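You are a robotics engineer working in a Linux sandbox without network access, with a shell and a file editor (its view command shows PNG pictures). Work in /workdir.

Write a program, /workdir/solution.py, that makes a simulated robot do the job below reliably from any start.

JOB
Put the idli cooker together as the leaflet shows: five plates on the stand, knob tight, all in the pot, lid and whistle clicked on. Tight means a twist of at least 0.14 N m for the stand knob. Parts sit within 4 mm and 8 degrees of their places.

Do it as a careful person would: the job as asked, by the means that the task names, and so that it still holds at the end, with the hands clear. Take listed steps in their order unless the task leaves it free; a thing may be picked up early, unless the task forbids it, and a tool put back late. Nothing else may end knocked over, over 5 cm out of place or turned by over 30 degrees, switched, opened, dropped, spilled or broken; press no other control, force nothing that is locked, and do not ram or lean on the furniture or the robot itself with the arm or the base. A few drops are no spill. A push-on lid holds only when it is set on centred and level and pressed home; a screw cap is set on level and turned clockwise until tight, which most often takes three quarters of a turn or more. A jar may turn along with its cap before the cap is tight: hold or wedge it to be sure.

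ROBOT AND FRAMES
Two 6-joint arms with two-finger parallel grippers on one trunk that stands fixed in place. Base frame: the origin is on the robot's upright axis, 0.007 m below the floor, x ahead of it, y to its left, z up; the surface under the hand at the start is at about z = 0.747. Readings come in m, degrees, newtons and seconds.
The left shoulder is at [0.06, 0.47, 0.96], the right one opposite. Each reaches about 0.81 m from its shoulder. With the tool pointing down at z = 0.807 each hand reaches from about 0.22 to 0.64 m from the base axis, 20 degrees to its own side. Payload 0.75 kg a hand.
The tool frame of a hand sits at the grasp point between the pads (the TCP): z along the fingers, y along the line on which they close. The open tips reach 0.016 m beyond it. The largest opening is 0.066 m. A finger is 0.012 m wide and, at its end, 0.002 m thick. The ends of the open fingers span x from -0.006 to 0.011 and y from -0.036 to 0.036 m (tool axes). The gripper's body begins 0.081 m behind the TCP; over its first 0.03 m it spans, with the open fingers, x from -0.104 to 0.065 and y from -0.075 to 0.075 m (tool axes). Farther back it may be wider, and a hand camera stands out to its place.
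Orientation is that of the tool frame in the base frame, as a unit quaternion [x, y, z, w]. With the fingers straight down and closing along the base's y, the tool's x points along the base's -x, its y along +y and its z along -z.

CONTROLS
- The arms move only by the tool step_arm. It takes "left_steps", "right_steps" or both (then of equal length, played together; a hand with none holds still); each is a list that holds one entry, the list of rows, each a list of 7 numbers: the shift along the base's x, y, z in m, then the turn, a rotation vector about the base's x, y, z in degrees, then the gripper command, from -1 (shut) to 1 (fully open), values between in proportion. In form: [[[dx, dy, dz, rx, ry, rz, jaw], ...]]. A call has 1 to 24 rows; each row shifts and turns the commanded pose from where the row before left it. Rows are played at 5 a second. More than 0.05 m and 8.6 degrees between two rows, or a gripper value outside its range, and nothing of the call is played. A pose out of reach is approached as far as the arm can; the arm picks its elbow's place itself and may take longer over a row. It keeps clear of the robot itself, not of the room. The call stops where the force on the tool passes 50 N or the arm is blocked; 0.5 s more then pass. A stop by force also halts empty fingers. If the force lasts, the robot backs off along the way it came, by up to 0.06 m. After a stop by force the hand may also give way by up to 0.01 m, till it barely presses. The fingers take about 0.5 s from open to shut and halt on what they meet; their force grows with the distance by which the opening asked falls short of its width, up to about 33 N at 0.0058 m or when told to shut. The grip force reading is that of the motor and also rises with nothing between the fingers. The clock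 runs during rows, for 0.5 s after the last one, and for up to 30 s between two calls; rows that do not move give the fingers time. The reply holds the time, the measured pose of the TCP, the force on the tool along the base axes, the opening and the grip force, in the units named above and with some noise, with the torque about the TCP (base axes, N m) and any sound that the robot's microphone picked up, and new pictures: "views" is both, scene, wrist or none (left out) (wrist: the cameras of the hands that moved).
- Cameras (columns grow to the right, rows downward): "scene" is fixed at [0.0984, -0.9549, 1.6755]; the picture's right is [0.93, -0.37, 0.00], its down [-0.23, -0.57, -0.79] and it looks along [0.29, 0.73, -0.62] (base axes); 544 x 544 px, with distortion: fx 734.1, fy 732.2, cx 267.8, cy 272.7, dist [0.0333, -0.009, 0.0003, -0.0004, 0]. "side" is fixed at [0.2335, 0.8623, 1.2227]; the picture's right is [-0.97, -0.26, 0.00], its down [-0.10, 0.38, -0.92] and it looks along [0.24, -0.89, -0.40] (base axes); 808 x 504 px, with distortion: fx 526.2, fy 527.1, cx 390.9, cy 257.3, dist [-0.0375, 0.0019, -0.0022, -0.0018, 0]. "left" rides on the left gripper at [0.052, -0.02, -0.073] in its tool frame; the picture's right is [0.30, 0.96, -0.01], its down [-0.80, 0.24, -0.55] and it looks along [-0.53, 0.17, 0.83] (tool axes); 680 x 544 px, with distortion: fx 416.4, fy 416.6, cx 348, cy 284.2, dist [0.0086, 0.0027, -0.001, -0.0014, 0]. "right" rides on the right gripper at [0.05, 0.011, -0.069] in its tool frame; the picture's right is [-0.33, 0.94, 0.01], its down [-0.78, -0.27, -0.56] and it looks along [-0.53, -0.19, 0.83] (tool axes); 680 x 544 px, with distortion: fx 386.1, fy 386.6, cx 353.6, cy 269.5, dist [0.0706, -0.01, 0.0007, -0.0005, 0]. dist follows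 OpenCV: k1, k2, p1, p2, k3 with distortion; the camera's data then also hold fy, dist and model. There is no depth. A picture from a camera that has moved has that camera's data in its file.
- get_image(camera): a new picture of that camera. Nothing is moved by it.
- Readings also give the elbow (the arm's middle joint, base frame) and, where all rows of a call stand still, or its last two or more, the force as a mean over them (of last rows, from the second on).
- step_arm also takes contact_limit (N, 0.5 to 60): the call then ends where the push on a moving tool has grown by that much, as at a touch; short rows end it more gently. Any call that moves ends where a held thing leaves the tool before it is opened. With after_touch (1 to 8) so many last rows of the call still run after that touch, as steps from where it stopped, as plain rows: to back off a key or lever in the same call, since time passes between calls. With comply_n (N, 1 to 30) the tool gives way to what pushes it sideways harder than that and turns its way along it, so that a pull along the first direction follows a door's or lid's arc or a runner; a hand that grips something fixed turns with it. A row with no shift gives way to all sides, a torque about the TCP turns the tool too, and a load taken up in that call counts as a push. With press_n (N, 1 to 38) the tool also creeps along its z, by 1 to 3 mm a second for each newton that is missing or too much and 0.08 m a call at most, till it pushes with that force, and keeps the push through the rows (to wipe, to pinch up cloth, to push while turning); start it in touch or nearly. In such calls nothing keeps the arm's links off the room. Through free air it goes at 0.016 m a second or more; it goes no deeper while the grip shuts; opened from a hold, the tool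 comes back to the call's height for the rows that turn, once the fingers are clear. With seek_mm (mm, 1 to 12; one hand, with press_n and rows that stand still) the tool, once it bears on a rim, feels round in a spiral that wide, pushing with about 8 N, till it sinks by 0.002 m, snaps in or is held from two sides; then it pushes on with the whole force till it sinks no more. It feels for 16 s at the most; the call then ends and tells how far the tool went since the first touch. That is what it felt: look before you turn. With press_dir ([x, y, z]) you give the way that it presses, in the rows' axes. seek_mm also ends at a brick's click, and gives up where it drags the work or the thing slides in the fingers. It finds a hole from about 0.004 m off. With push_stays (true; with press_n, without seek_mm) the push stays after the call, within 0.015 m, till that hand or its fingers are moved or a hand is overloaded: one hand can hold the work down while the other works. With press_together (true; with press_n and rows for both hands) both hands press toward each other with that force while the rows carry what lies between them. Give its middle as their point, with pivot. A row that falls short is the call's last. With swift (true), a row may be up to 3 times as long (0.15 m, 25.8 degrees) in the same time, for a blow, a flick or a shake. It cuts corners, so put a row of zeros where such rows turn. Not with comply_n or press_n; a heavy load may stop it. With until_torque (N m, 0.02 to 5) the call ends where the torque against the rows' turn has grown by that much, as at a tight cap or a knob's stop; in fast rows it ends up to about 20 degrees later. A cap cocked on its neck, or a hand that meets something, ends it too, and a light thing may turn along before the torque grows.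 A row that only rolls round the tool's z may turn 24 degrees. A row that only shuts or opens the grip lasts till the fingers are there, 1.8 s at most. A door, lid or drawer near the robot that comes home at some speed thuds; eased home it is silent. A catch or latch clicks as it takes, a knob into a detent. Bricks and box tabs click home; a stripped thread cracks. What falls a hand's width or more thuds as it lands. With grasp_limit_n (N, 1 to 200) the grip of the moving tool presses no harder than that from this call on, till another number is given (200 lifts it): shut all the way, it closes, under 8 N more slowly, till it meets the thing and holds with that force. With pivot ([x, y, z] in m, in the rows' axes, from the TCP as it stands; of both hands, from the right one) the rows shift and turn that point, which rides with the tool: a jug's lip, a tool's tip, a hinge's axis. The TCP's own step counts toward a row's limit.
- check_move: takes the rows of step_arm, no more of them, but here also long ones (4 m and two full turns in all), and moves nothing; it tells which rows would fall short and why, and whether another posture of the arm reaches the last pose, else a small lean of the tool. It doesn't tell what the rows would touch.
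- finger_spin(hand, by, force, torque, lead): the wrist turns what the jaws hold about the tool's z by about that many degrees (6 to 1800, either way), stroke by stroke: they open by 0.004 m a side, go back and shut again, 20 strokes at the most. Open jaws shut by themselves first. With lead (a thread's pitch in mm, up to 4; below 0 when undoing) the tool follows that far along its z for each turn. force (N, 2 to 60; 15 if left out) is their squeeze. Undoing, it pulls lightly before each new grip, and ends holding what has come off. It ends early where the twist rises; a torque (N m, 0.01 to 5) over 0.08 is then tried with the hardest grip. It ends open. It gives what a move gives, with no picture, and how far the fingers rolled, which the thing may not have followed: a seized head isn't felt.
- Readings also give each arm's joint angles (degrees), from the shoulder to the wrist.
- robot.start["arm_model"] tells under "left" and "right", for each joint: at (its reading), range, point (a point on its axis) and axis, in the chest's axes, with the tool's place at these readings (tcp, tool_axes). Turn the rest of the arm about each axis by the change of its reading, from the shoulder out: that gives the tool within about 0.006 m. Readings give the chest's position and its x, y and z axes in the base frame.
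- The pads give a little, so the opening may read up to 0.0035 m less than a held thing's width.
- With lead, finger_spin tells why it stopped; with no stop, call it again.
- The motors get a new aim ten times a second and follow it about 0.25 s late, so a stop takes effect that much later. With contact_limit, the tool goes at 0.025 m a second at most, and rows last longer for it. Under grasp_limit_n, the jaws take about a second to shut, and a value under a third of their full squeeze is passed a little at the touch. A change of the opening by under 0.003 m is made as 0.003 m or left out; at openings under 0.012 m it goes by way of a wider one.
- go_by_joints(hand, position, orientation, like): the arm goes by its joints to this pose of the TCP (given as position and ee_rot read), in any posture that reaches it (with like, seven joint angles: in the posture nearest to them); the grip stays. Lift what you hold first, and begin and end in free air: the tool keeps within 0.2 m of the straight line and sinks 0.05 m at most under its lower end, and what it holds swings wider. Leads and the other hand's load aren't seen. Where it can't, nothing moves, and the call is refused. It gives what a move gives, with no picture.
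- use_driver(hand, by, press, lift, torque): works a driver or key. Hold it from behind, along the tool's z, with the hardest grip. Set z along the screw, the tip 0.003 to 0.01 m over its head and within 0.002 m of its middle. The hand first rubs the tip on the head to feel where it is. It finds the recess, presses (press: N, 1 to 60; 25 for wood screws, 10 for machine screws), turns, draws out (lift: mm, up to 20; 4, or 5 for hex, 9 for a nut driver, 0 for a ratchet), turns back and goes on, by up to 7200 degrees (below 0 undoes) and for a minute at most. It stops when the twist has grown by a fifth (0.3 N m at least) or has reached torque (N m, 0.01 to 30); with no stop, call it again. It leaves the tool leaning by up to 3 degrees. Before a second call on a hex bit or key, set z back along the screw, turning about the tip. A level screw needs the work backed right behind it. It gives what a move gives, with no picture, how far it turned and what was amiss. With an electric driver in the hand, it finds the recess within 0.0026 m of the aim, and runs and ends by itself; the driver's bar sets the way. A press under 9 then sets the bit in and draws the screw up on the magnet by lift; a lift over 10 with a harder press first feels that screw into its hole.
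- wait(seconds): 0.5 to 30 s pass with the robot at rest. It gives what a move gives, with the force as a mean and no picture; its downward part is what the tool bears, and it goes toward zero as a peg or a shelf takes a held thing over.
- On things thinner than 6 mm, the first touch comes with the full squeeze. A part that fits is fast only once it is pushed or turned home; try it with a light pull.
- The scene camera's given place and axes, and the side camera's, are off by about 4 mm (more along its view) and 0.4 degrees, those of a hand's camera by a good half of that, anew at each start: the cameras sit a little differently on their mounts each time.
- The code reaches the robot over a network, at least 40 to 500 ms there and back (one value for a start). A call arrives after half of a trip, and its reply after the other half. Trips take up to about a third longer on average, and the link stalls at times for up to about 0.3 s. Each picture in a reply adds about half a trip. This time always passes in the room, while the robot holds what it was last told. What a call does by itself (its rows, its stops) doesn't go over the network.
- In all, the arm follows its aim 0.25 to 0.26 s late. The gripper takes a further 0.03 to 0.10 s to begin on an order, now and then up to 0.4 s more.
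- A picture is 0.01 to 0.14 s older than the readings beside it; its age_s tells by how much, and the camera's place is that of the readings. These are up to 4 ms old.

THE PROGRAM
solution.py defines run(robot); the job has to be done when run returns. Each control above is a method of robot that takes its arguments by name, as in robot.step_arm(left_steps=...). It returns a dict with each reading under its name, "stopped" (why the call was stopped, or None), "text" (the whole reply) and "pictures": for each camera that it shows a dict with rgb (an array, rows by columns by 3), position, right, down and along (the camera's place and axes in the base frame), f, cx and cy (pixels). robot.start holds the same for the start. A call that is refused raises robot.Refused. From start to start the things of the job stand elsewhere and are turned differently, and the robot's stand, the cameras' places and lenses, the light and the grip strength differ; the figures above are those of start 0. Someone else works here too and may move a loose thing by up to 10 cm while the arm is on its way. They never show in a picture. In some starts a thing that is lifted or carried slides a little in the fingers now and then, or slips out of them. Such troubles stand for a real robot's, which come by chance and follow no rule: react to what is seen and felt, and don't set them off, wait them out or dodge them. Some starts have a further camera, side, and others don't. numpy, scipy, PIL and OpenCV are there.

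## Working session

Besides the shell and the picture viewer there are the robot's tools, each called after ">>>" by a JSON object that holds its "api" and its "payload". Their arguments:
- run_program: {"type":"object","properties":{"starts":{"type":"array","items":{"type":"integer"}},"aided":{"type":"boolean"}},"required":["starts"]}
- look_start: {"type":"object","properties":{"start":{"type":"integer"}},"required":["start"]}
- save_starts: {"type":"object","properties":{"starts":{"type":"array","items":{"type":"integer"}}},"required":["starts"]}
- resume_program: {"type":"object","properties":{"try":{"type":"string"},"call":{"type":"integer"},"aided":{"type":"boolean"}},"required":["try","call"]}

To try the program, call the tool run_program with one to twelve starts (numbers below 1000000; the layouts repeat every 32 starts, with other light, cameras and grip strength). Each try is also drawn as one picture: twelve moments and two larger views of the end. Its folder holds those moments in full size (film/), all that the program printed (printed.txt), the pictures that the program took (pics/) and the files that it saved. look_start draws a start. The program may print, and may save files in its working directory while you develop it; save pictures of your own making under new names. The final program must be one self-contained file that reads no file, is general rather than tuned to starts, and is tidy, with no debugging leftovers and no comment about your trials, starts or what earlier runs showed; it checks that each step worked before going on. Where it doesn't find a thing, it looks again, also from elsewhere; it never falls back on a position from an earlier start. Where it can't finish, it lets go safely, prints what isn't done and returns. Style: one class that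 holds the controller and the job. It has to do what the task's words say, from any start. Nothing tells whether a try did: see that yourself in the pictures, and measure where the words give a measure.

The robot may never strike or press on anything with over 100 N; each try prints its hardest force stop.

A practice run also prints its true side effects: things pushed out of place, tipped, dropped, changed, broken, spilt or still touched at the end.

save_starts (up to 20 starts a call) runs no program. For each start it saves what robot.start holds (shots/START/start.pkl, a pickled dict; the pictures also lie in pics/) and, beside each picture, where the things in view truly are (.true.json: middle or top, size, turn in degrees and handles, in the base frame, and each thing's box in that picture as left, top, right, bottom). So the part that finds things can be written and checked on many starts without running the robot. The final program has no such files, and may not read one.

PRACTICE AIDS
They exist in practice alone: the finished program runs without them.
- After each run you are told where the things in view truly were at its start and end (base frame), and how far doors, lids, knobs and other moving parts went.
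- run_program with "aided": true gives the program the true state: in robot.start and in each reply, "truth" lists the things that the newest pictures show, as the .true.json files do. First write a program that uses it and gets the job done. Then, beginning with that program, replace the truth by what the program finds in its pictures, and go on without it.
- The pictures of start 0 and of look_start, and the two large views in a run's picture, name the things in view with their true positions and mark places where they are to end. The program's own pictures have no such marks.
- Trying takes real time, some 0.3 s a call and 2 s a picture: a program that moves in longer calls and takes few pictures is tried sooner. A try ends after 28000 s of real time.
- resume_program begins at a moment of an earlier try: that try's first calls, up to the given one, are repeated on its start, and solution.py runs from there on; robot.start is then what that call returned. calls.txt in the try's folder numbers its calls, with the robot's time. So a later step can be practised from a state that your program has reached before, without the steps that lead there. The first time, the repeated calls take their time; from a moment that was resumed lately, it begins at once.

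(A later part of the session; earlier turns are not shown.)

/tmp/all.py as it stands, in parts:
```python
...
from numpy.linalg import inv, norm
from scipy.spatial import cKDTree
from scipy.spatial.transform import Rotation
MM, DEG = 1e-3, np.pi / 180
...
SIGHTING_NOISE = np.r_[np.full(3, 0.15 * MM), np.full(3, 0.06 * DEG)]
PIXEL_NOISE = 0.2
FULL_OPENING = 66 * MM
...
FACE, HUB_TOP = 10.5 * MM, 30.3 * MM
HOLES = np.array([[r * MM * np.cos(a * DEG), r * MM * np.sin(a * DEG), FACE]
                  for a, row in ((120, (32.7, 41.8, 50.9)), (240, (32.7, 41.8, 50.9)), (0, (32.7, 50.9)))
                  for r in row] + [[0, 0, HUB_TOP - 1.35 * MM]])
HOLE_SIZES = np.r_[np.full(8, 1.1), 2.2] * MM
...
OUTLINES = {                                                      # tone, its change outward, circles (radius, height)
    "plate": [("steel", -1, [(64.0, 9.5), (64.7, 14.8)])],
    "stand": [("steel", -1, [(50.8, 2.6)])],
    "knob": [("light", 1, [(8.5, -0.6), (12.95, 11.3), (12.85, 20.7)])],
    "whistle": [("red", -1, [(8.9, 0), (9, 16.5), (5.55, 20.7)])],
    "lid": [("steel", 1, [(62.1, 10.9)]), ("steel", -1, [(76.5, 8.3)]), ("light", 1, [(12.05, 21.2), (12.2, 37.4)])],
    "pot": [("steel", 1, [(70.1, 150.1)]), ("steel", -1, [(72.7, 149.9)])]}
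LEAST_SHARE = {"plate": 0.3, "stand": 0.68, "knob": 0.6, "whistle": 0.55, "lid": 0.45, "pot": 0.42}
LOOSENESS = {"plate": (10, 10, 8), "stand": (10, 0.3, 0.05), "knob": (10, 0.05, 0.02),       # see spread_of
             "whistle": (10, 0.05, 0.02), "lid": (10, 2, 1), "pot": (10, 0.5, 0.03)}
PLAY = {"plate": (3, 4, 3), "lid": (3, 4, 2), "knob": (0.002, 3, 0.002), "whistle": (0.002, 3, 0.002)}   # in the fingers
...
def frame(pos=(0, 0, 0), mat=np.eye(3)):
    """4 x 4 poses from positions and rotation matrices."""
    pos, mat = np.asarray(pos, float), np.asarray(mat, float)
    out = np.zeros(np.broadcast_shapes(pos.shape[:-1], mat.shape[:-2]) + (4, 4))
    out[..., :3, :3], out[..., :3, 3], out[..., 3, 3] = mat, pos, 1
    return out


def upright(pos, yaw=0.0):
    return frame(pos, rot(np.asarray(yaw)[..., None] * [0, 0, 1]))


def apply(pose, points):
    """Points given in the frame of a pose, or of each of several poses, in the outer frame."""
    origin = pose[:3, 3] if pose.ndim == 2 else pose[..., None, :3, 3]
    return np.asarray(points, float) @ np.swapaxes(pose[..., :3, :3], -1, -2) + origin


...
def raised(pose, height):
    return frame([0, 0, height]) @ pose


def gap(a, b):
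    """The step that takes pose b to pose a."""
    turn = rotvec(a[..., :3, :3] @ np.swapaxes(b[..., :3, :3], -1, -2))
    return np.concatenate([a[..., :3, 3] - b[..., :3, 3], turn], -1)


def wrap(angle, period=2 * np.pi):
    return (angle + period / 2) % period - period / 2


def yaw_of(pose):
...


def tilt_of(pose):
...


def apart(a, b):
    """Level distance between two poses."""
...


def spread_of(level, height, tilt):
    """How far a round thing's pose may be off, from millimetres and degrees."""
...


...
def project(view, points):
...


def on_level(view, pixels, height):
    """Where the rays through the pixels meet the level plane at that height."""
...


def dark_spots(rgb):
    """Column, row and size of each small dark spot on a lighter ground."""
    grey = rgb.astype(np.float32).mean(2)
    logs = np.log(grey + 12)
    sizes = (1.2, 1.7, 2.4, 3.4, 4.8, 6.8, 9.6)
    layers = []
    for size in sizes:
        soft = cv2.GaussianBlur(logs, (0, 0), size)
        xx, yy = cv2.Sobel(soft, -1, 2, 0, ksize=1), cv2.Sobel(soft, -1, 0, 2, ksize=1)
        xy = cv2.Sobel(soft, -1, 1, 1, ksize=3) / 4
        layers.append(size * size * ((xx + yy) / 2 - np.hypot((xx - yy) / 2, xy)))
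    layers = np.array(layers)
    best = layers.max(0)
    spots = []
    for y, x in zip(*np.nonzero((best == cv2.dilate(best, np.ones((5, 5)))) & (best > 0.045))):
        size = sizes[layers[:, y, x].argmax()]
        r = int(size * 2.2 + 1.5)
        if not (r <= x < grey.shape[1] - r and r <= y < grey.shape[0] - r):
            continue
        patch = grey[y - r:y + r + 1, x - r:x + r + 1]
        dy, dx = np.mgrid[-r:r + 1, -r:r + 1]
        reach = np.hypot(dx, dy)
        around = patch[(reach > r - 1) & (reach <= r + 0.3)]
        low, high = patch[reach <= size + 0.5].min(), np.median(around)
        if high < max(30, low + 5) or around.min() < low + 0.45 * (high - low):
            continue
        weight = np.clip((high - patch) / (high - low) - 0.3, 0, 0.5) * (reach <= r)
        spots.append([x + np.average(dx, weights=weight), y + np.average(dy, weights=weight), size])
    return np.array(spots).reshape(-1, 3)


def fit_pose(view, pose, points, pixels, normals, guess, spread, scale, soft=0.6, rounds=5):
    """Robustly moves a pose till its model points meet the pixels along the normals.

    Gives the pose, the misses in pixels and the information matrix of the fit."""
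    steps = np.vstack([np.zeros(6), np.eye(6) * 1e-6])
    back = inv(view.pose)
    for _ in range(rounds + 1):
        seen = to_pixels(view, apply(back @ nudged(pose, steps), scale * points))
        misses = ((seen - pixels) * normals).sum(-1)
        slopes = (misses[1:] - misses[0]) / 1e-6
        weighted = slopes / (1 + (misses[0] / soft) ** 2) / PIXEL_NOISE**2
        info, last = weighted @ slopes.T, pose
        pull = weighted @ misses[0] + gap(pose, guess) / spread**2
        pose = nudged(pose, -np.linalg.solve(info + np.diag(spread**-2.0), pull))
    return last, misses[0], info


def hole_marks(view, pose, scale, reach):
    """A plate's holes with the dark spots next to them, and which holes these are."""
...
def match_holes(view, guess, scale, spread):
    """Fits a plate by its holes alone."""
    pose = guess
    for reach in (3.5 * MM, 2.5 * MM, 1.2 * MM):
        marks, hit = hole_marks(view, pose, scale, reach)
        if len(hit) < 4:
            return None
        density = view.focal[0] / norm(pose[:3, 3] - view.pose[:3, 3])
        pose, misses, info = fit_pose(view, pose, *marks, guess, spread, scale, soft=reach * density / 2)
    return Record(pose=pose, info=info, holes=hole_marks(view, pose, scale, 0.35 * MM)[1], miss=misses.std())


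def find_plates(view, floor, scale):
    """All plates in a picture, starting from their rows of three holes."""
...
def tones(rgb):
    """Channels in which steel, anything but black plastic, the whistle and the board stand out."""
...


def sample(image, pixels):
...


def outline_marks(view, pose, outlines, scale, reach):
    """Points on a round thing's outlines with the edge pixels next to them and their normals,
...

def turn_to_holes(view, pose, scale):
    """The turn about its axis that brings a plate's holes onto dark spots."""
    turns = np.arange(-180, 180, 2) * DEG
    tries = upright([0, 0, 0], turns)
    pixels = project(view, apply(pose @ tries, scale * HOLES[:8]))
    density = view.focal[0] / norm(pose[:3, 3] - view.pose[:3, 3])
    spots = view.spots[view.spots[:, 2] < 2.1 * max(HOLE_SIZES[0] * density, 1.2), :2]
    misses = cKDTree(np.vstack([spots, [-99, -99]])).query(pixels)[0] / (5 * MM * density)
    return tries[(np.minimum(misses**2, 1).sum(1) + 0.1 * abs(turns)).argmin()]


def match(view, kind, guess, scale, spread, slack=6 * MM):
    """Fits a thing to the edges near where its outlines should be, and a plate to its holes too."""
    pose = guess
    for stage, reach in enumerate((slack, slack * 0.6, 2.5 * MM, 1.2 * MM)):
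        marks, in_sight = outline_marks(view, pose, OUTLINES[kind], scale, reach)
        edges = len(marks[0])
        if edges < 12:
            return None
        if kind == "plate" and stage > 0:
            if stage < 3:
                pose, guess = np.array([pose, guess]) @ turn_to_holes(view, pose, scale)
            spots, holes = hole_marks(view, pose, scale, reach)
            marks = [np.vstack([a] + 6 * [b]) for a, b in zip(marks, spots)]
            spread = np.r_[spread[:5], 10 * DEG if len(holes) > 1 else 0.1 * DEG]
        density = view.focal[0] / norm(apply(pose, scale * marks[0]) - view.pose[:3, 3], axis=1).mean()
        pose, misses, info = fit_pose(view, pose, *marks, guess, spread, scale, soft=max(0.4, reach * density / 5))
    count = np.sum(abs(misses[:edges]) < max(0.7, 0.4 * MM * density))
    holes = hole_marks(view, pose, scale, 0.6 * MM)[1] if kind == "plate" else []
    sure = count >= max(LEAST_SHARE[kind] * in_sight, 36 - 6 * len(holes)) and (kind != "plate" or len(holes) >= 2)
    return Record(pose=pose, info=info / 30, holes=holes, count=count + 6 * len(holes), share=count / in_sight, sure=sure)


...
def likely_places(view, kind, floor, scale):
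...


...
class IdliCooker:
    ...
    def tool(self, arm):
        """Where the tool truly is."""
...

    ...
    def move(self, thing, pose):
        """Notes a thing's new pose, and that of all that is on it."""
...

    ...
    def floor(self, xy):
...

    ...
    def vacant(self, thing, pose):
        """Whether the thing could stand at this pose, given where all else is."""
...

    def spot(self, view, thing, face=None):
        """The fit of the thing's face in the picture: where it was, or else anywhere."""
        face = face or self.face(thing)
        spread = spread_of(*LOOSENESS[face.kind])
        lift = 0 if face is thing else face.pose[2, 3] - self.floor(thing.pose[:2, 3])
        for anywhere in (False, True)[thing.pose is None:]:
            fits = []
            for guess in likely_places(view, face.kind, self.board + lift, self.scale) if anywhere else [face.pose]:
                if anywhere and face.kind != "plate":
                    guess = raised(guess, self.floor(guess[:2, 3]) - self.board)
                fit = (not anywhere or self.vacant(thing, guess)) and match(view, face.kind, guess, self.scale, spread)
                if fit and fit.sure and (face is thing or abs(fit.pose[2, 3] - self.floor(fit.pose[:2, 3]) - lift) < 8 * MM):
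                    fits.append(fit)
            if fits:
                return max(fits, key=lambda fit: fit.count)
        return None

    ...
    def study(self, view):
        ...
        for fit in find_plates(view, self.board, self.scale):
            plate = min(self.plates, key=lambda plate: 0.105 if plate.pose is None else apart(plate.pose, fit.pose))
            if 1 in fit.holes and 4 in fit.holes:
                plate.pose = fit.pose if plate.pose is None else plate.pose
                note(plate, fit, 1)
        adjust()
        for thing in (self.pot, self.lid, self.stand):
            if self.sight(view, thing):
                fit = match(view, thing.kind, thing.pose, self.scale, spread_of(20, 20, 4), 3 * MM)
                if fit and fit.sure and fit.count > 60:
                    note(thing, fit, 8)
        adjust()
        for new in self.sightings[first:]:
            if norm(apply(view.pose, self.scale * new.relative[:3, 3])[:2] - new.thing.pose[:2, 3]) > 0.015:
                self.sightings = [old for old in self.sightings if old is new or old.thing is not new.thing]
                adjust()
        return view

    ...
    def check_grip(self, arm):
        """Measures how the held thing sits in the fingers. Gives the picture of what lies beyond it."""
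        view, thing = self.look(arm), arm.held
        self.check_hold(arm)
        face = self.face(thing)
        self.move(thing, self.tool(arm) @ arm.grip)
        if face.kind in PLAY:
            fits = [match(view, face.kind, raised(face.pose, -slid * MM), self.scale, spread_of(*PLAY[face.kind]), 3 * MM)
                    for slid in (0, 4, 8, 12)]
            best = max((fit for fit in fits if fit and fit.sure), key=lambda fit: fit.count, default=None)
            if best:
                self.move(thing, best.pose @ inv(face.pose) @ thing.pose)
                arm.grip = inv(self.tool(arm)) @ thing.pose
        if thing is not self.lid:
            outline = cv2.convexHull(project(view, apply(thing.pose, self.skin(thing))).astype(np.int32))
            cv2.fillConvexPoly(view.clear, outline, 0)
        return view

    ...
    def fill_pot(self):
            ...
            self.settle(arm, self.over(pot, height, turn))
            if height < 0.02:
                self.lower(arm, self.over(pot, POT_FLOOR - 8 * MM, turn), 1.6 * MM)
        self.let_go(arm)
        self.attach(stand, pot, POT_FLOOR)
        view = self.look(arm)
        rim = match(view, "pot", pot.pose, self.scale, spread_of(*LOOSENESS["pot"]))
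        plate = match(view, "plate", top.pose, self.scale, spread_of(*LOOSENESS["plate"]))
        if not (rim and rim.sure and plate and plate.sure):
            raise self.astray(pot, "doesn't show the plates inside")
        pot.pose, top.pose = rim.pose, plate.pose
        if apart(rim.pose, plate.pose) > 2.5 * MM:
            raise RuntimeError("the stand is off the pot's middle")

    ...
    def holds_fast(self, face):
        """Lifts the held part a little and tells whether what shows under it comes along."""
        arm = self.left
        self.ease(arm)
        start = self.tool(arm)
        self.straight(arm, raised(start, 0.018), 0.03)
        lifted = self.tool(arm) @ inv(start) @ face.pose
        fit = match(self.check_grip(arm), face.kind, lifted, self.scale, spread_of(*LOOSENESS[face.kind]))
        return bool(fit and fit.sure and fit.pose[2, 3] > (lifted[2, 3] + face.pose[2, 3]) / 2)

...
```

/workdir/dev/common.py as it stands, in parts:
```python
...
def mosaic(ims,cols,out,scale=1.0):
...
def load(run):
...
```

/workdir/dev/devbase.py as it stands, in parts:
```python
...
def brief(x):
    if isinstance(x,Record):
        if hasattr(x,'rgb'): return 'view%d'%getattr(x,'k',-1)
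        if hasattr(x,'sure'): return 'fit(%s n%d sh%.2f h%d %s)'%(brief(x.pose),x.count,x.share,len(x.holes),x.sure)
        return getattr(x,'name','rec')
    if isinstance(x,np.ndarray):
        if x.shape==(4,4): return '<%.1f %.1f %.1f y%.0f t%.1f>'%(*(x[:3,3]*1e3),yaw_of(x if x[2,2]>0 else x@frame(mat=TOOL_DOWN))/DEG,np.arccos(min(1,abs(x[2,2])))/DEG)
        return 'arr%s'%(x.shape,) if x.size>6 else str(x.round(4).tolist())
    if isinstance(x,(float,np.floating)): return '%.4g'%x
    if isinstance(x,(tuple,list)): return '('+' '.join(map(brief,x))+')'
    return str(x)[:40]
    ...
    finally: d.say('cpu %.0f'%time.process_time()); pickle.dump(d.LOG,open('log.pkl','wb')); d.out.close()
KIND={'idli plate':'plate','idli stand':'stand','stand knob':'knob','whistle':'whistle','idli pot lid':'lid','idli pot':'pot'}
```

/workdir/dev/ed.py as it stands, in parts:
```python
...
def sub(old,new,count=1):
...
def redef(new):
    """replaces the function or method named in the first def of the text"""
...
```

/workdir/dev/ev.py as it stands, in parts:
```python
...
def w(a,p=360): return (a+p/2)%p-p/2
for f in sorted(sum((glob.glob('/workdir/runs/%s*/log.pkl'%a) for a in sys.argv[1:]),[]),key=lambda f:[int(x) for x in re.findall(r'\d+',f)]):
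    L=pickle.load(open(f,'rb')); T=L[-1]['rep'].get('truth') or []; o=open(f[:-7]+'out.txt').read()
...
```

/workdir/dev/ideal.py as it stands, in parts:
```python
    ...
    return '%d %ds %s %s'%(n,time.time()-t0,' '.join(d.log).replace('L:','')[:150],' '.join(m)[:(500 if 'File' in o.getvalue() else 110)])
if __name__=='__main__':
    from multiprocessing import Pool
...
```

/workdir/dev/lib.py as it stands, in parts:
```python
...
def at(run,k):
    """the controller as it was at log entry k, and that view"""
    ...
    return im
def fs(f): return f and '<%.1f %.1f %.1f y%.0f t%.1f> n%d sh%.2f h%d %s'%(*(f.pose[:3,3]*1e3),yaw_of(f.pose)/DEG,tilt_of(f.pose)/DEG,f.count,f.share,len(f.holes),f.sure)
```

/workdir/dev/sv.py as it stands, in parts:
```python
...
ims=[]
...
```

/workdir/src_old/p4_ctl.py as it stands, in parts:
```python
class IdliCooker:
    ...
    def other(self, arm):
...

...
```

```bash
cd /workdir/dev && python3 - <<'EOF'
from ed import *
redef('''
def dark_spots(rgb):
    """Column, row and size of each small dark spot on a lighter ground."""
    grey = rgb.astype(np.float32).mean(2)
    logs = np.log(grey + 12)
    sizes = (1.2, 1.7, 2.4, 3.4, 4.8, 6.8, 9.6)
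    layers = []
    for size in sizes:
        soft = cv2.GaussianBlur(logs, (0, 0), size)
        xx, yy = cv2.Sobel(soft, -1, 2, 0, ksize=1), cv2.Sobel(soft, -1, 0, 2, ksize=1)
        xy = cv2.Sobel(soft, -1, 1, 1, ksize=3) / 4
        layers.append(size * size * ((xx + yy) / 2 - np.hypot((xx - yy) / 2, xy)))
    layers = np.array(layers)
    spots = []
    for layer, y, x in zip(*np.nonzero((layers == maximum_filter(layers, (3, 5, 5))) & (layers > 0.04))):
        size = sizes[layer]
        r = int(size * 2.2 + 1.5)
        if not (r <= x < grey.shape[1] - r and r <= y < grey.shape[0] - r):
            continue
        patch = grey[y - r:y + r + 1, x - r:x + r + 1]
        dy, dx = np.mgrid[-r:r + 1, -r:r + 1]
        reach = np.hypot(dx, dy)
        around = patch[(reach > r - 1) & (reach <= r + 0.3)]
        low, high = patch[reach <= size + 0.5].min(), np.median(around)
        if high < max(30, low + 5) or around.min() < low + 0.35 * (high - low):
            continue
        weight = np.clip((around.min() - patch) / (around.min() - low) - 0.25, 0, 0.5) * (reach <= r)
        spot = [x + np.average(dx, weights=weight), y + np.average(dy, weights=weight), size]
        if all(np.hypot(spot[0] - other[0], spot[1] - other[1]) > other[2] or size > 2.5 * other[2] for other in spots):
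            spots.append(spot)
    return np.array(spots).reshape(-1, 3)
''')
sub("from scipy.spatial import cKDTree","from scipy.ndimage import maximum_filter\nfrom scipy.spatial import cKDTree")
sub("PIXEL_NOISE = 0.2","SPOT_NOISE, EDGE_NOISE = 0.2, 1.1                                 # pixels")
sub("guess, spread, scale, soft=0.6, rounds=5):","guess, spread, scale, noise, soft):")
sub("for _ in range(rounds + 1):","for _ in range(6):")
sub("/ PIXEL_NOISE**2","/ noise**2")
sub("scale, soft=reach * density / 2)","scale, SPOT_NOISE, reach * density / 2)")
redef('''
def turn_to_holes(view, pose, scale):
@@
''')
sub('''def turn_to_holes(view, pose, scale):
@@
''','''def hole_guesses(view, guess, scale):
    """Poses of a plate near the guess that bring the most of its holes onto dark spots."""
    face = guess @ frame([0, 0, FACE * scale])
    local = Record(**{**vars(view), "pose": inv(face) @ view.pose})
    eye, holes = local.pose[:3, 3], scale * HOLES[:8, :2] @ [1, 1j]
    points = on_level(local, np.vstack([view.spots[:, :2], view.centre]), 0)[:-1]
    sizes = view.spots[:, 2] / np.maximum(HOLE_SIZES[0] * view.focal[0] / norm(points - eye, axis=1), 1.2)
    spots = points[(norm(points, axis=1) < 0.07) & (sizes > 0.35) & (sizes < 1.7), :2][:40] @ [1, 1j]
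    (i, j), (a, b) = np.triu_indices(len(spots), 1), np.nonzero(1 - np.eye(8))
    factors = (spots[i] - spots[j] + 1e-9)[:, None] / (holes[a] - holes[b])
    centres = spots[i][:, None] - factors * holes[a]
    shifts = eye + (np.stack([centres.real, centres.imag, 0 * centres.real], -1) - eye) / abs(factors)[..., None]
    near = norm(shifts, axis=-1) < 0.018
    factors, centres, shifts = factors[near], centres[near], shifts[near]
    misses = abs((centres[:, None] + factors[:, None] * holes)[..., None] - spots).min(2, initial=1)
    costs = (np.minimum(misses / (3 * MM), 1) ** 2).sum(1) + 60 * norm(shifts, axis=1) + 0.2 * abs(np.angle(factors))
    chosen = []
    for k in np.argsort(costs)[:30]:
        if all(abs(np.angle(factors[k] / factors[other])) > 20 * DEG for other in chosen):
            chosen.append(k)
    return [guess @ upright(shifts[k], np.angle(factors[k])) for k in chosen[:3]]
''')
redef('''
def match(view, kind, guess, scale, spread, slack=6 * MM):
@@
''')
sub('''def match(view, kind, guess, scale, spread, slack=6 * MM):
@@
''','''def refine(view, kind, pose, guess, scale, spread, reaches, by_holes=False):
    """Moves a thing's pose onto the edges near its outlines, looking ever closer to them."""
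    holes = []
    for reach in reaches:
        marks, in_sight = outline_marks(view, pose, OUTLINES[kind], scale, reach)
        edges = len(marks[0])
        if by_holes:
            spots, holes = hole_marks(view, pose, scale, reach)
            marks = [np.vstack([a] + 8 * [b]) for a, b in zip(marks, spots)]
            guess, spread = guess @ upright([0, 0, 0], yaw_of(inv(guess) @ pose)), np.r_[spread[:5], 10 * DEG]
        if len(holes) < 2 if by_holes else edges < 12:
            return None
        density = view.focal[0] / norm(apply(pose, scale * marks[0]) - view.pose[:3, 3], axis=1).mean()
        pose, misses, info = fit_pose(view, pose, *marks, guess, spread, scale, EDGE_NOISE, max(0.4, reach * density / 4))
    count = np.sum(abs(misses[:edges]) < max(0.7, 0.4 * MM * density))
    holes = hole_marks(view, pose, scale, 0.6 * MM)[1] if by_holes else []
    return Record(pose=pose, info=info, holes=holes, count=count + 10 * len(holes), share=count / max(in_sight, 1))


def match(view, kind, guess, scale, spread, slack=6 * MM, expected=True):
    """The fit of a thing near the guess, or None. Less proof will do right where it is expected."""
    fit = refine(view, kind, guess, guess, scale, spread, (slack, 0.6 * slack, 2.5 * MM, 1.2 * MM))
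    if kind == "plate":
        starts = hole_guesses(view, guess, scale)
        if fit and norm(gap(fit.pose, guess) / spread_of(4, 4, 2)) > 1:
            starts += hole_guesses(view, fit.pose, scale)
        fits = [refine(view, kind, start, guess, scale, spread, (3 * MM, 2 * MM, 1.2 * MM), True) for start in starts]
        fits = [fit for fit in fits if fit and len(fit.holes) >= 2 and fit.share + 0.15 * len(fit.holes) >= 0.7]
        return max(fits, key=lambda fit: fit.count - 4 * abs(gap(fit.pose, guess)[5]), default=None)
    proof = 0.6 if fit and expected and apart(fit.pose, guess) < 3 * MM else 1
    return fit if fit and fit.share >= proof * LEAST_SHARE[kind] and fit.count >= proof * 36 else None
''')
sub('LEAST_SHARE = {"plate": 0.3, ','LEAST_SHARE = {')
sub('"plate": (10, 10, 8)','"plate": (10, 3, 2)')
redef('''
    def spot(self, view, thing, face=None):
        """The fit of the thing's face in the picture: where it was, or else anywhere."""
        face = face or self.face(thing)
        spread = spread_of(*LOOSENESS[face.kind])
        lift = 0 if face is thing else face.pose[2, 3] - self.floor(thing.pose[:2, 3])
        for expected in (True, False)[thing.pose is None:]:
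            guesses = [face.pose] if expected else [
                guess if face.kind == "plate" else raised(guess, self.floor(guess[:2, 3]) - self.board)
                for guess in likely_places(view, face.kind, self.board + lift, self.scale) if self.vacant(thing, guess)]
            fits = [fit for guess in guesses if (fit := match(view, face.kind, guess, self.scale, spread, expected=expected))
                    and (face is thing or abs(fit.pose[2, 3] - self.floor(fit.pose[:2, 3]) - lift) < 8 * MM)]
            if fits:
                return max(fits, key=lambda fit: fit.count)
        return None
''')
sub("if fit and fit.sure and fit.count > 60:","if fit and fit.count > 60:")
sub("spread_of(20, 20, 4), 3 * MM)","spread_of(20, 20, 4), 3 * MM, False)")
sub("best = max((fit for fit in fits if fit and fit.sure),","best = max(filter(None, fits),")
sub("if not (rim and rim.sure and plate and plate.sure):","if not (rim and plate):")
sub("fit and fit.sure and fit.pose","fit and fit.pose")
EOF
sed -i "s/if hasattr(x,'sure'): return 'fit(%s n%d sh%.2f h%d %s)'%(brief(x.pose),x.count,x.share,len(x.holes),x.sure)/if hasattr(x,'share'): return 'fit(%s n%d sh%.2f h%d)'%(brief(x.pose),x.count,x.share,len(x.holes))/" devbase.py
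sed -i "s/ h%d %s'%(\*(f.pose\[:3,3\]\*1e3),yaw_of(f.pose)\/DEG,tilt_of(f.pose)\/DEG,f.count,f.share,len(f.holes),f.sure)/ h%d'%(*(f.pose[:3,3]*1e3),yaw_of(f.pose)\/DEG,tilt_of(f.pose)\/DEG,f.count,f.share,len(f.holes))/" lib.py
cat > t1.py <<'EOF'
# plate fits in the job's pictures against the truth
from lib import *
import sys,time
def one(run):
    L=load(run); out=[]
    for k,e in enumerate(L):
        if not e.get('state') or k==0 or e['tag'].startswith('survey') or 'search' in e['tag']: continue
        (h,st),=e['state'].items()
        if st['held'] in('pot','whistle'): continue
        P=[(n,p) for n,p in st['things'].items() if n.startswith('plate')]
        if not(st['held'] or '').startswith(('plate','stand')) and min(apart(p,st['tool']) for n,p in P)>.02: continue
        d,v=at(run,k); a=v.arm; sp=LOOSENESS['plate']; what='free'
        if a.held and a.held.kind in('plate','stand'):
            top=max([p for p in d.plates if apart(p.pose,a.held.pose)<.01],key=lambda p:p.pose[2,3]); g=d.tool(a)@a.grip@inv(a.held.pose)@top.pose; sp=PLAY['plate']; what='held '+a.held.kind
        else:
            g=max([p for n,p in P if apart(p,st['tool'])<.02],key=lambda p:p[2,3]); what='stack' if g[2,3]>d.board+.008 else 'free'
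            if a.held: d.check_grip(a); what+=' under '+a.held.kind
            elif 'stroke' in e['tag']: what='stroke'
        t0=time.time(); f=match(v,'plate',g,d.scale,spread_of(*sp)); dt=time.time()-t0
        T=[t for t in v.truth if t['name']=='idli plate']
        if not T: continue
        t=min(T,key=lambda t:norm(np.array(t['centre'])-[0,0,.015]-(f.pose if f else g)[:3,3]))
        out.append((what,run,k,f and (len(f.holes),f.share,wrap(yaw_of(f.pose)/DEG-t['yaw']+90,120),tilt_of(f.pose)/DEG-t['tilt'],*(apply(f.pose,[0,0,.0152*d.scale])-t['centre'])*1e3),dt))
    m=np.median([o[3] for o in out if o[3]],0)*[0,0,1,0,1,1,1]
    return [(w,r,k,f and tuple(np.array(f)-m),dt) for w,r,k,f,dt in out]
if __name__=='__main__':
    from multiprocessing import Pool
    runs=[os.path.basename(r) for a in sys.argv[1:] for r in sorted(glob.glob('/workdir/runs/%s*'%a))]
    R=sum(Pool(2).map(one,runs,1),[])
    for w in sorted({r[0] for r in R}):
        X=np.array([r[3] for r in R if r[0]==w and r[3]])
        print(w,len(X),'holes>=%d share>=%.2f'%(X[:,0].min(),X[:,1].min()),'rms',np.sqrt((X[:,2:]**2).mean(0)),'max',abs(X[:,2:]).max(0),'FAIL',['%s:%d'%(r[1].replace('_start','s'),r[2]) for r in R if r[0]==w and not r[3]][:6],
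          'BAD',['%s:%d'%(r[1].replace('_start','s'),r[2]) for r in R if r[0]==w and r[3] and (abs(np.array(r[3][2:]))>[2.5,1.5,2.5,2.5,2.5]).any()][:6])
    print('time',np.mean([r[4] for r in R]))
EOF
time python3 t1.py 018 022
```

```text
numpy/_core/fromnumeric.py:3860: RuntimeWarning: Mean of empty slice.
  return _methods._mean(a, axis=axis, dtype=dtype,
numpy/_core/_methods.py:144: RuntimeWarning: invalid value encountered in scalar divide
  ret = ret.dtype.type(ret / rcount)
multiprocessing.pool.RemoteTraceback: 
"""
Traceback (most recent call last):
  File "/workdir/dev/t1.py", line 24, in one
    m=np.median([o[3] for o in out if o[3]],0)*[0,0,1,0,1,1,1]
      ~~~~~~~~~~~~~~~~~~~~~~~~~~~~~~~~~~~~~~~~^~~~~~~~~~~~~~~~
TypeError: can't multiply sequence by non-int of type 'numpy.float64'
"""

The above exception was the direct cause of the following exception:

Traceback (most recent call last):
  File "/workdir/dev/t1.py", line 29, in <module>
    R=sum(Pool(2).map(one,runs,1),[])
          ~~~~~~~~~~~^^^^^^^^^^^^
TypeError: can't multiply sequence by non-int of type 'numpy.float64'

real	0m45.920s
user	1m21.562s
sys	0m1.604s
```

```bash
cd /workdir/dev && sed -i 's/^    m=np.median/    if not out: return []\n    m=np.median/' t1.py && python3 t1.py 018 022 2>&1 | tail -8
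```

```text
free 35 holes>=4 share>=0.46 rms [0.26 0.22 0.73 0.55 0.51] max [0.58 0.79 2.34 2.51 0.96] FAIL ['022s1:65'] BAD ['018s28:261']
held plate 17 holes>=2 share>=0.06 rms [0.63 1.61 0.73 0.82 1.04] max [1.59 3.58 1.57 2.19 3.17] FAIL ['018s28:187', '022s1:169', '022s1:226', '022s1:327', '022s2:83', '022s2:178'] BAD ['018s28:233', '022s0:321', '022s1:274', '022s5:310']
held stand 14 holes>=4 share>=0.35 rms [0.29 1.81 0.47 0.24 0.71] max [0.57 5.35 1.1  0.51 1.83] FAIL ['022s2:599'] BAD ['022s1:676', '022s2:695']
stack 44 holes>=2 share>=0.41 rms [0.28 0.3  0.36 0.25 0.4 ] max [0.58 0.98 0.86 0.69 0.98] FAIL ['022s2:208'] BAD []
stack under knob 12 holes>=4 share>=0.49 rms [0.18 0.72 0.18 0.2  0.26] max [0.47 2.14 0.33 0.53 0.72] FAIL [] BAD ['022s2:406']
stroke 19 holes>=4 share>=0.28 rms [0.37 2.36 0.36 0.39 0.7 ] max [1.03 4.16 0.81 0.87 1.51] FAIL [] BAD ['022s1:561', '022s2:426', '022s2:449', '022s2:465', '022s2:510', '022s2:523']
time 0.033759344637004376
```

```bash
cd /workdir/dev && python3 sv.py 018s28:187:held 022s1:169:held 022s2:83:held 022s2:599:held 022s1:676:held 022s2:449:top
```

```text
018s28:187:held held [414.  170.2 900.8] None
022s1:169:held held [558.7 401.  897.3] None
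022s2:83:held held [429.3  19.9 891.9] None
022s2:599:held held [442.4 309.6 866. ] <442.5 307.4 852.0 y42 t3.3> n43 sh0.53 h2
022s1:676:held held [ 378.7  166.6 1021.7] <377.7 166.2 1020.7 y-111 t5.9> n57 sh0.32 h4
022s2:449:top top [360.  137.5 833.1] <362.2 137.0 835.2 y-102 t3.6> n68 sh0.36 h5
```

View /workdir/dev/m0.png

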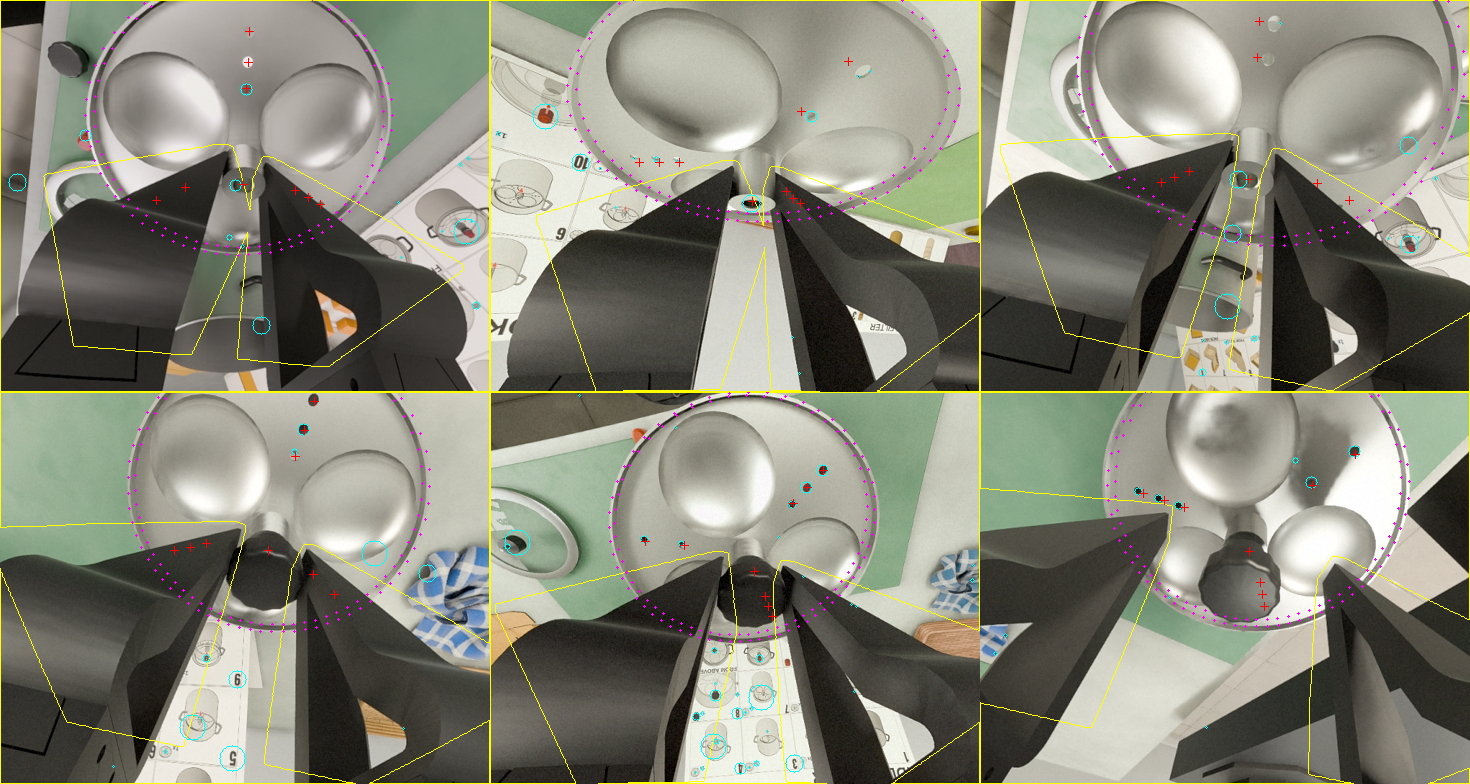

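```bash
cd /workdir/dev && cat > h3.py <<'EOF'
from lib import *
ims=[]
for run,k,held in (('022_start2',449,0),('022_start1',676,1),('022_start2',83,1),('018_start28',187,1),('022_start1',169,1)):
    d,v=at(run,k); a=v.arm
    if held: d.move(a.held,d.tool(a)@a.grip); g=d.face(a.held).pose
    else: g=d.stack[-1].pose
    f=match(v,'plate',g,d.scale,spread_of(5,1,.01)) or refine(v,'plate',g,g,d.scale,spread_of(1,2,.01),(.003,.002,.001)); print(fs(f))
    A=np.arange(0,360,.5)*DEG; R=np.arange(56,71,.125)*MM
    P=np.stack(np.broadcast_arrays(R[:,None]*np.cos(A),R[:,None]*np.sin(A),.0148),-1)*d.scale
    im=sample(v.rgb,project(v,apply(f.pose,P))); im[int((64.7-56)*8),::8]=[255,0,255]; ims.append(im)
    A=np.arange(-50,50)*.1*MM; row=[]
    for h in HOLES[:8]:
        P=np.stack(np.broadcast_arrays(h[0]+A[:,None]*1.6,h[1]+A*1.6,h[2]),-1)*d.scale; row.append(sample(v.rgb,project(v,apply(f.pose,P)))[5:-5,5:-5])
    ims.append(np.hstack(row))
mosaic(ims,2,'m0.png')
EOF
python3 h3.py
```

```text
<362.0 137.2 835.3 y-103 t2.8> n60 sh0.20 h5
<378.3 166.2 1021.6 y-111 t4.9> n53 sh0.25 h4
<429.4 19.4 891.8 y20 t0.0> n19 sh0.58 h0
<414.0 170.1 900.2 y-117 t0.1> n36 sh0.92 h0
<559.7 400.5 898.5 y-180 t0.2> n16 sh0.36 h0
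```

View /workdir/dev/m0.png

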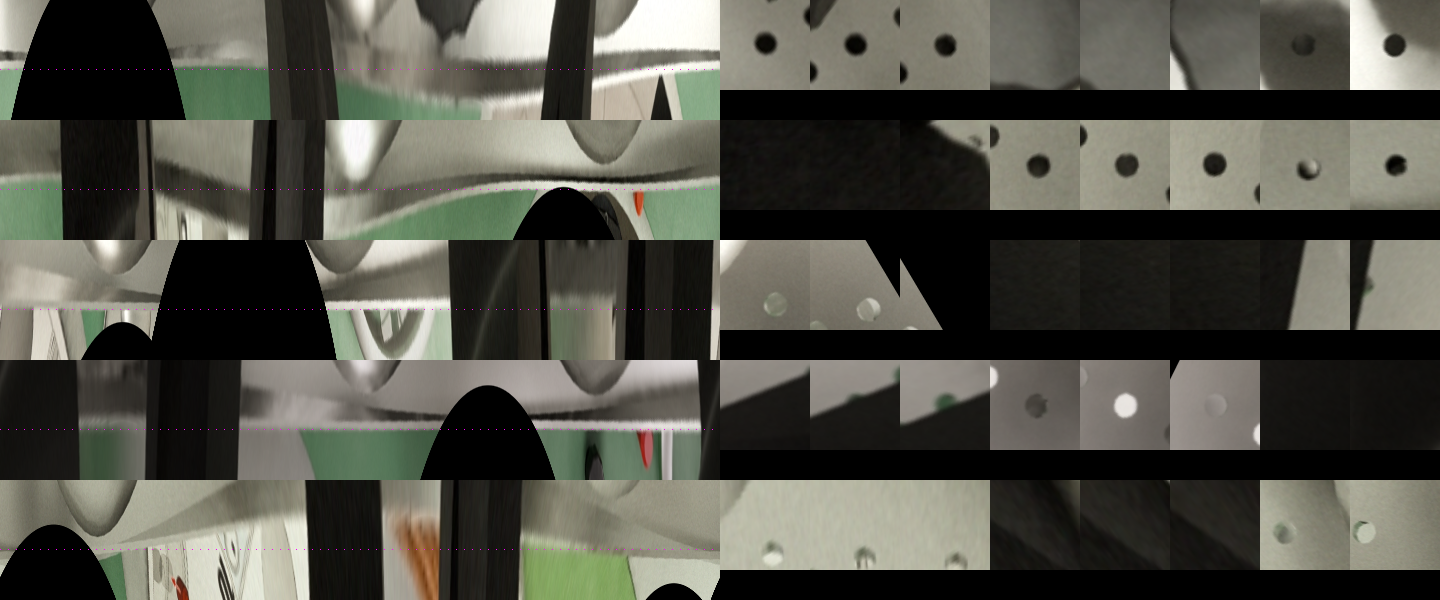

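```bash
cd /workdir/dev && cat > h4.py <<'EOF'
from lib import *
acc=0;n=0;ims=[]
A=np.arange(-350,351)*.2*MM
for run in ('022_start0','022_start1','022_start2'):
    L=load(run); ks=[k for k,e in enumerate(L) if e.get('state',{}).get('left') and e['tag']=='survey'][-6:]
    for k in ks:
        d,v=at(run,k)
        for f in find_plates(v,d.board,d.scale):
            if len(f.holes)<9 or norm(f.pose[:3,3]-v.pose[:3,3])>.26: continue
            P=np.stack(np.broadcast_arrays(A,A[:,None],FACE),-1)*d.scale; im=sample(v.tones['steel'],project(v,apply(f.pose,P)))
            acc=acc+np.minimum(np.hypot(cv2.Sobel(im,-1,1,0),cv2.Sobel(im,-1,0,1)),.5); n+=1
acc/=n; print(n)
for a in (60,180,300):
    best=max((sample(acc,(np.c_[c*np.cos(a*DEG)+r*np.cos(t),c*np.sin(a*DEG)+r*np.sin(t)]*5+350)[None]).mean(),c,r) for c in np.arange(30,42,.1) for r in np.arange(20,28,.1) for t in [np.arange(90)*4*DEG]); print(np.round(best,2))
mosaic([np.uint8(np.clip(acc/acc.max()*300,0,255))],1,'m0.png',.7)
EOF
python3 h4.py
```

```text
11
[ 0.35 36.4  25.  ]
[ 0.34 36.4  24.9 ]
[ 0.32 36.4  25.  ]
```

View /workdir/dev/m0.png

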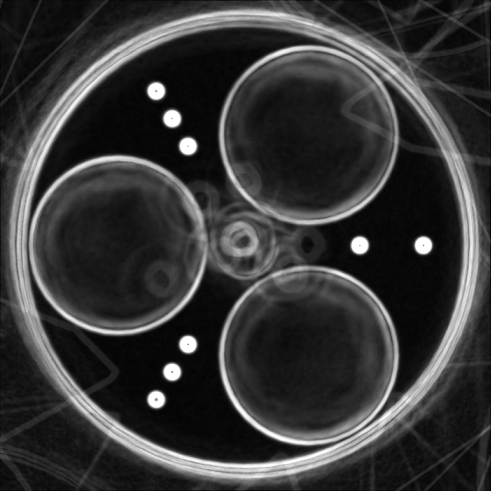

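```bash
cd /workdir; wc -l src/*; cat src/p0*
```

```text
   89 src/p0_head.py
  194 src/p1_geo.py
  313 src/p2_vis.py
   58 src/p3_cal.py
  593 src/p4_ctl.py
  433 src/p5_job.py
 1680 total
"""Puts the idli cooker together: five plates on the stand, knob tight, all in the pot,
lid and whistle clicked on."""
from functools import partial
from itertools import product
from types import SimpleNamespace as Record

import cv2
import numpy as np
from numpy.linalg import inv, norm
from scipy.ndimage import maximum_filter
from scipy.spatial import cKDTree
from scipy.spatial.transform import Rotation

MM, DEG = 1e-3, np.pi / 180

# The robot
JOINTS = [0, 1, 3, 4, 5, 6]
LINK_MASSES = np.array([0, 0.8, 0.32, 0.41, 0.12, 0.65])
FRICTION = np.array([0.17, 0.5, 0.31, 0.12, 0.25, 0.15]) * DEG    # how far a moving joint trails
LOAD_FRICTION = np.array([0, 0.1, 0.03, 0, 0, 0]) * DEG           # and how much more for each N m
GIVE = np.array([0.2, 0.2, 0.1, 0.45, 0.45, 0]) * DEG             # how far it gives for each N m
FRICTION_PUSH = 5.0                                               # what friction adds to the force reading
FAULT_SPREAD = np.r_[
    np.array([3, 2, 3.5]) * MM, np.array([.25, .25, .25]) * DEG,  # camera on its bracket
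    np.array([4, 4, 3]) * MM, np.array([.25, .25, .25]) * DEG,    # shoulder on the trunk
    np.array([.5, .5, .5, 1.2, 2.2, 2.2]) * DEG,                  # joints' zeros
    np.full(12, .15) * DEG,                                       # once-a-turn errors
    np.array([.01, .03, .06, .15, .15, .01]) * DEG]               # give per N m
SIGHTING_NOISE = np.r_[np.full(3, 0.15 * MM), np.full(3, 0.06 * DEG)]
SPOT_NOISE, EDGE_NOISE = 0.2, 1.1                                 # pixels
FULL_OPENING = 66 * MM
TOOL_DOWN = np.diag([-1.0, 1.0, -1.0])
PAD = 10.5 * MM                                                   # how far beyond the TCP things are gripped
TURNS = np.arange(-180, 180, 15) * DEG
TILTS = np.array([0, 10, 20, 30, 37, 44, 50]) * DEG
HOVER = 50 * MM
HAND_BOXES = np.array([                                           # x, y and z ranges in the tool frame
    [[-42, 28], [-70, 70], [-115, -83]], [[-42, 28], [-40, 40], [-235, -115]],
    [[-118, -42], [-26, 26], [-145, -93]], [[28, 64], [-32, 32], [-98, -72]]]) * MM

# The parts at their nominal size, each with its origin in the middle of its foot
FACE, HUB_TOP = 10.5 * MM, 30.3 * MM
HOLES = np.array([[r * MM * np.cos(a * DEG), r * MM * np.sin(a * DEG), FACE]
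                  for a, row in ((120, (32.7, 41.8, 50.9)), (240, (32.7, 41.8, 50.9)), (0, (32.7, 50.9)))
                  for r in row] + [[0, 0, HUB_TOP - 1.35 * MM]])
HOLE_SIZES = np.r_[np.full(8, 1.1), 2.2] * MM
LEANS = np.arange(-15, 16, 5) * DEG
FIRST_SEAT, PLATE_STEP, KNOB_SEAT, ROD_TOP = 11 * MM, 20.05 * MM, 121.3 * MM, 133 * MM      # on the stand
PALM_CLEAR = 23 * MM                                              # any lower, and the rod would meet the palm
POT_FLOOR, LID_SEAT, RIM, RIM_RADIUS = 4 * MM, 142 * MM, 151 * MM, 71.4 * MM                # on the pot
WHISTLE_SEAT, PIN_TOP = 38 * MM, 50 * MM                                                    # on the lid
BULK = {                                                          # cylinders: x, y, radius, foot, top (mm)
    "plate": [(0, 0, 64.5, 8, 15), (0, 0, 50, 0, 8), (0, 0, 8, 10, 30.3)],
    "stand": [(0, 0, 50.5, 0, 4), (0, 0, 9, 0, 21), (0, 0, 3.5, 0, 133)],
    "knob": [(0, 0, 13.5, 0, 22)],
    "whistle": [(0, 0, 9, 0, 21)],
    "lid": [(0, 0, 77, 0, 14), (0, 0, 50, 0, 21), (0, 0, 12.5, 20, 38), (0, 0, 4, 20, 50)],
    "pot": [(0, 0, 72.5, 0, 151)] + [(x, y, 15, 118, 131) for x in (-84, 84) for y in (-13, 13)]}
OUTLINES = {                                                      # tone, its change outward, circles (radius, height)
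    "plate": [("steel", -1, [(64.0, 9.5), (64.7, 14.8)])],
    "stand": [("steel", -1, [(50.8, 2.6)])],
    "knob": [("light", 1, [(8.5, -0.6), (12.95, 11.3), (12.85, 20.7)])],
    "whistle": [("red", -1, [(8.9, 0), (9, 16.5), (5.55, 20.7)])],
    "lid": [("steel", 1, [(62.1, 10.9)]), ("steel", -1, [(76.5, 8.3)]), ("light", 1, [(12.05, 21.2), (12.2, 37.4)])],
    "pot": [("steel", 1, [(70.1, 150.1)]), ("steel", -1, [(72.7, 149.9)])]}
LEAST_SHARE = {"stand": 0.68, "knob": 0.6, "whistle": 0.55, "lid": 0.45, "pot": 0.42}
LOOSENESS = {"plate": (10, 3, 2), "stand": (10, 0.3, 0.05), "knob": (10, 0.05, 0.02),       # see spread_of
             "whistle": (10, 0.05, 0.02), "lid": (10, 2, 1), "pot": (10, 0.5, 0.03)}
PLAY = {"plate": (3, 4, 3), "lid": (3, 4, 2), "knob": (0.002, 3, 0.002), "whistle": (0.002, 3, 0.002)}   # in the fingers
GRIPS = {                                                         # height, offset along the tool's x, opening, width
    "plate": (23, 3, 38, 16.5), "stand": (116, 2, 34, 6), "knob": (12, 0, 46, 25.3),
    "whistle": (9.5, 3, 40, 17), "lid": (29, 2, 46, 23.5), "pot": (130, 3, 34, 2)}
WORKING_REACH = {"plate": 0.54, "stand": 0.53, "knob": 0.555, "whistle": 0.58, "lid": 0.65, "pot": 0.45}
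SPACINGS = {                                                      # from a part's middle to others', for room to work
    "plate": {"stand": 0.14, "pot": 0.18},
    "stand": {"plate": 0.135, "whistle": 0.085, "knob": 0.105, "lid": 0.147, "pot": 0.175, "lane": 0.175},
    "knob": {"stand": 0.135, "pot": 0.16},
    "whistle": {"stand": 0.085, "pot": 0.16, "lane": 0.13},
    "lid": {"pot": 0.17},
    "pot": {"stand": 0.17, "whistle": 0.125, "lid": 0.165}}
STAGGER = 60 * DEG                                                # each plate against the one below
TOP_TURN = 150 * DEG                                              # the top plate against the pot's handles
TIGHT = 0.14                                                      # N m
STROKE = 158 * DEG                                                # the wrist's roll to either side

# The part of the counter that is searched
CELL = 2 * MM
GROUND = np.moveaxis(np.mgrid[0.14:0.78:CELL, -0.56:0.8:CELL], 0, 2)
BOARD_THICKNESS = 11.5 * MM
```

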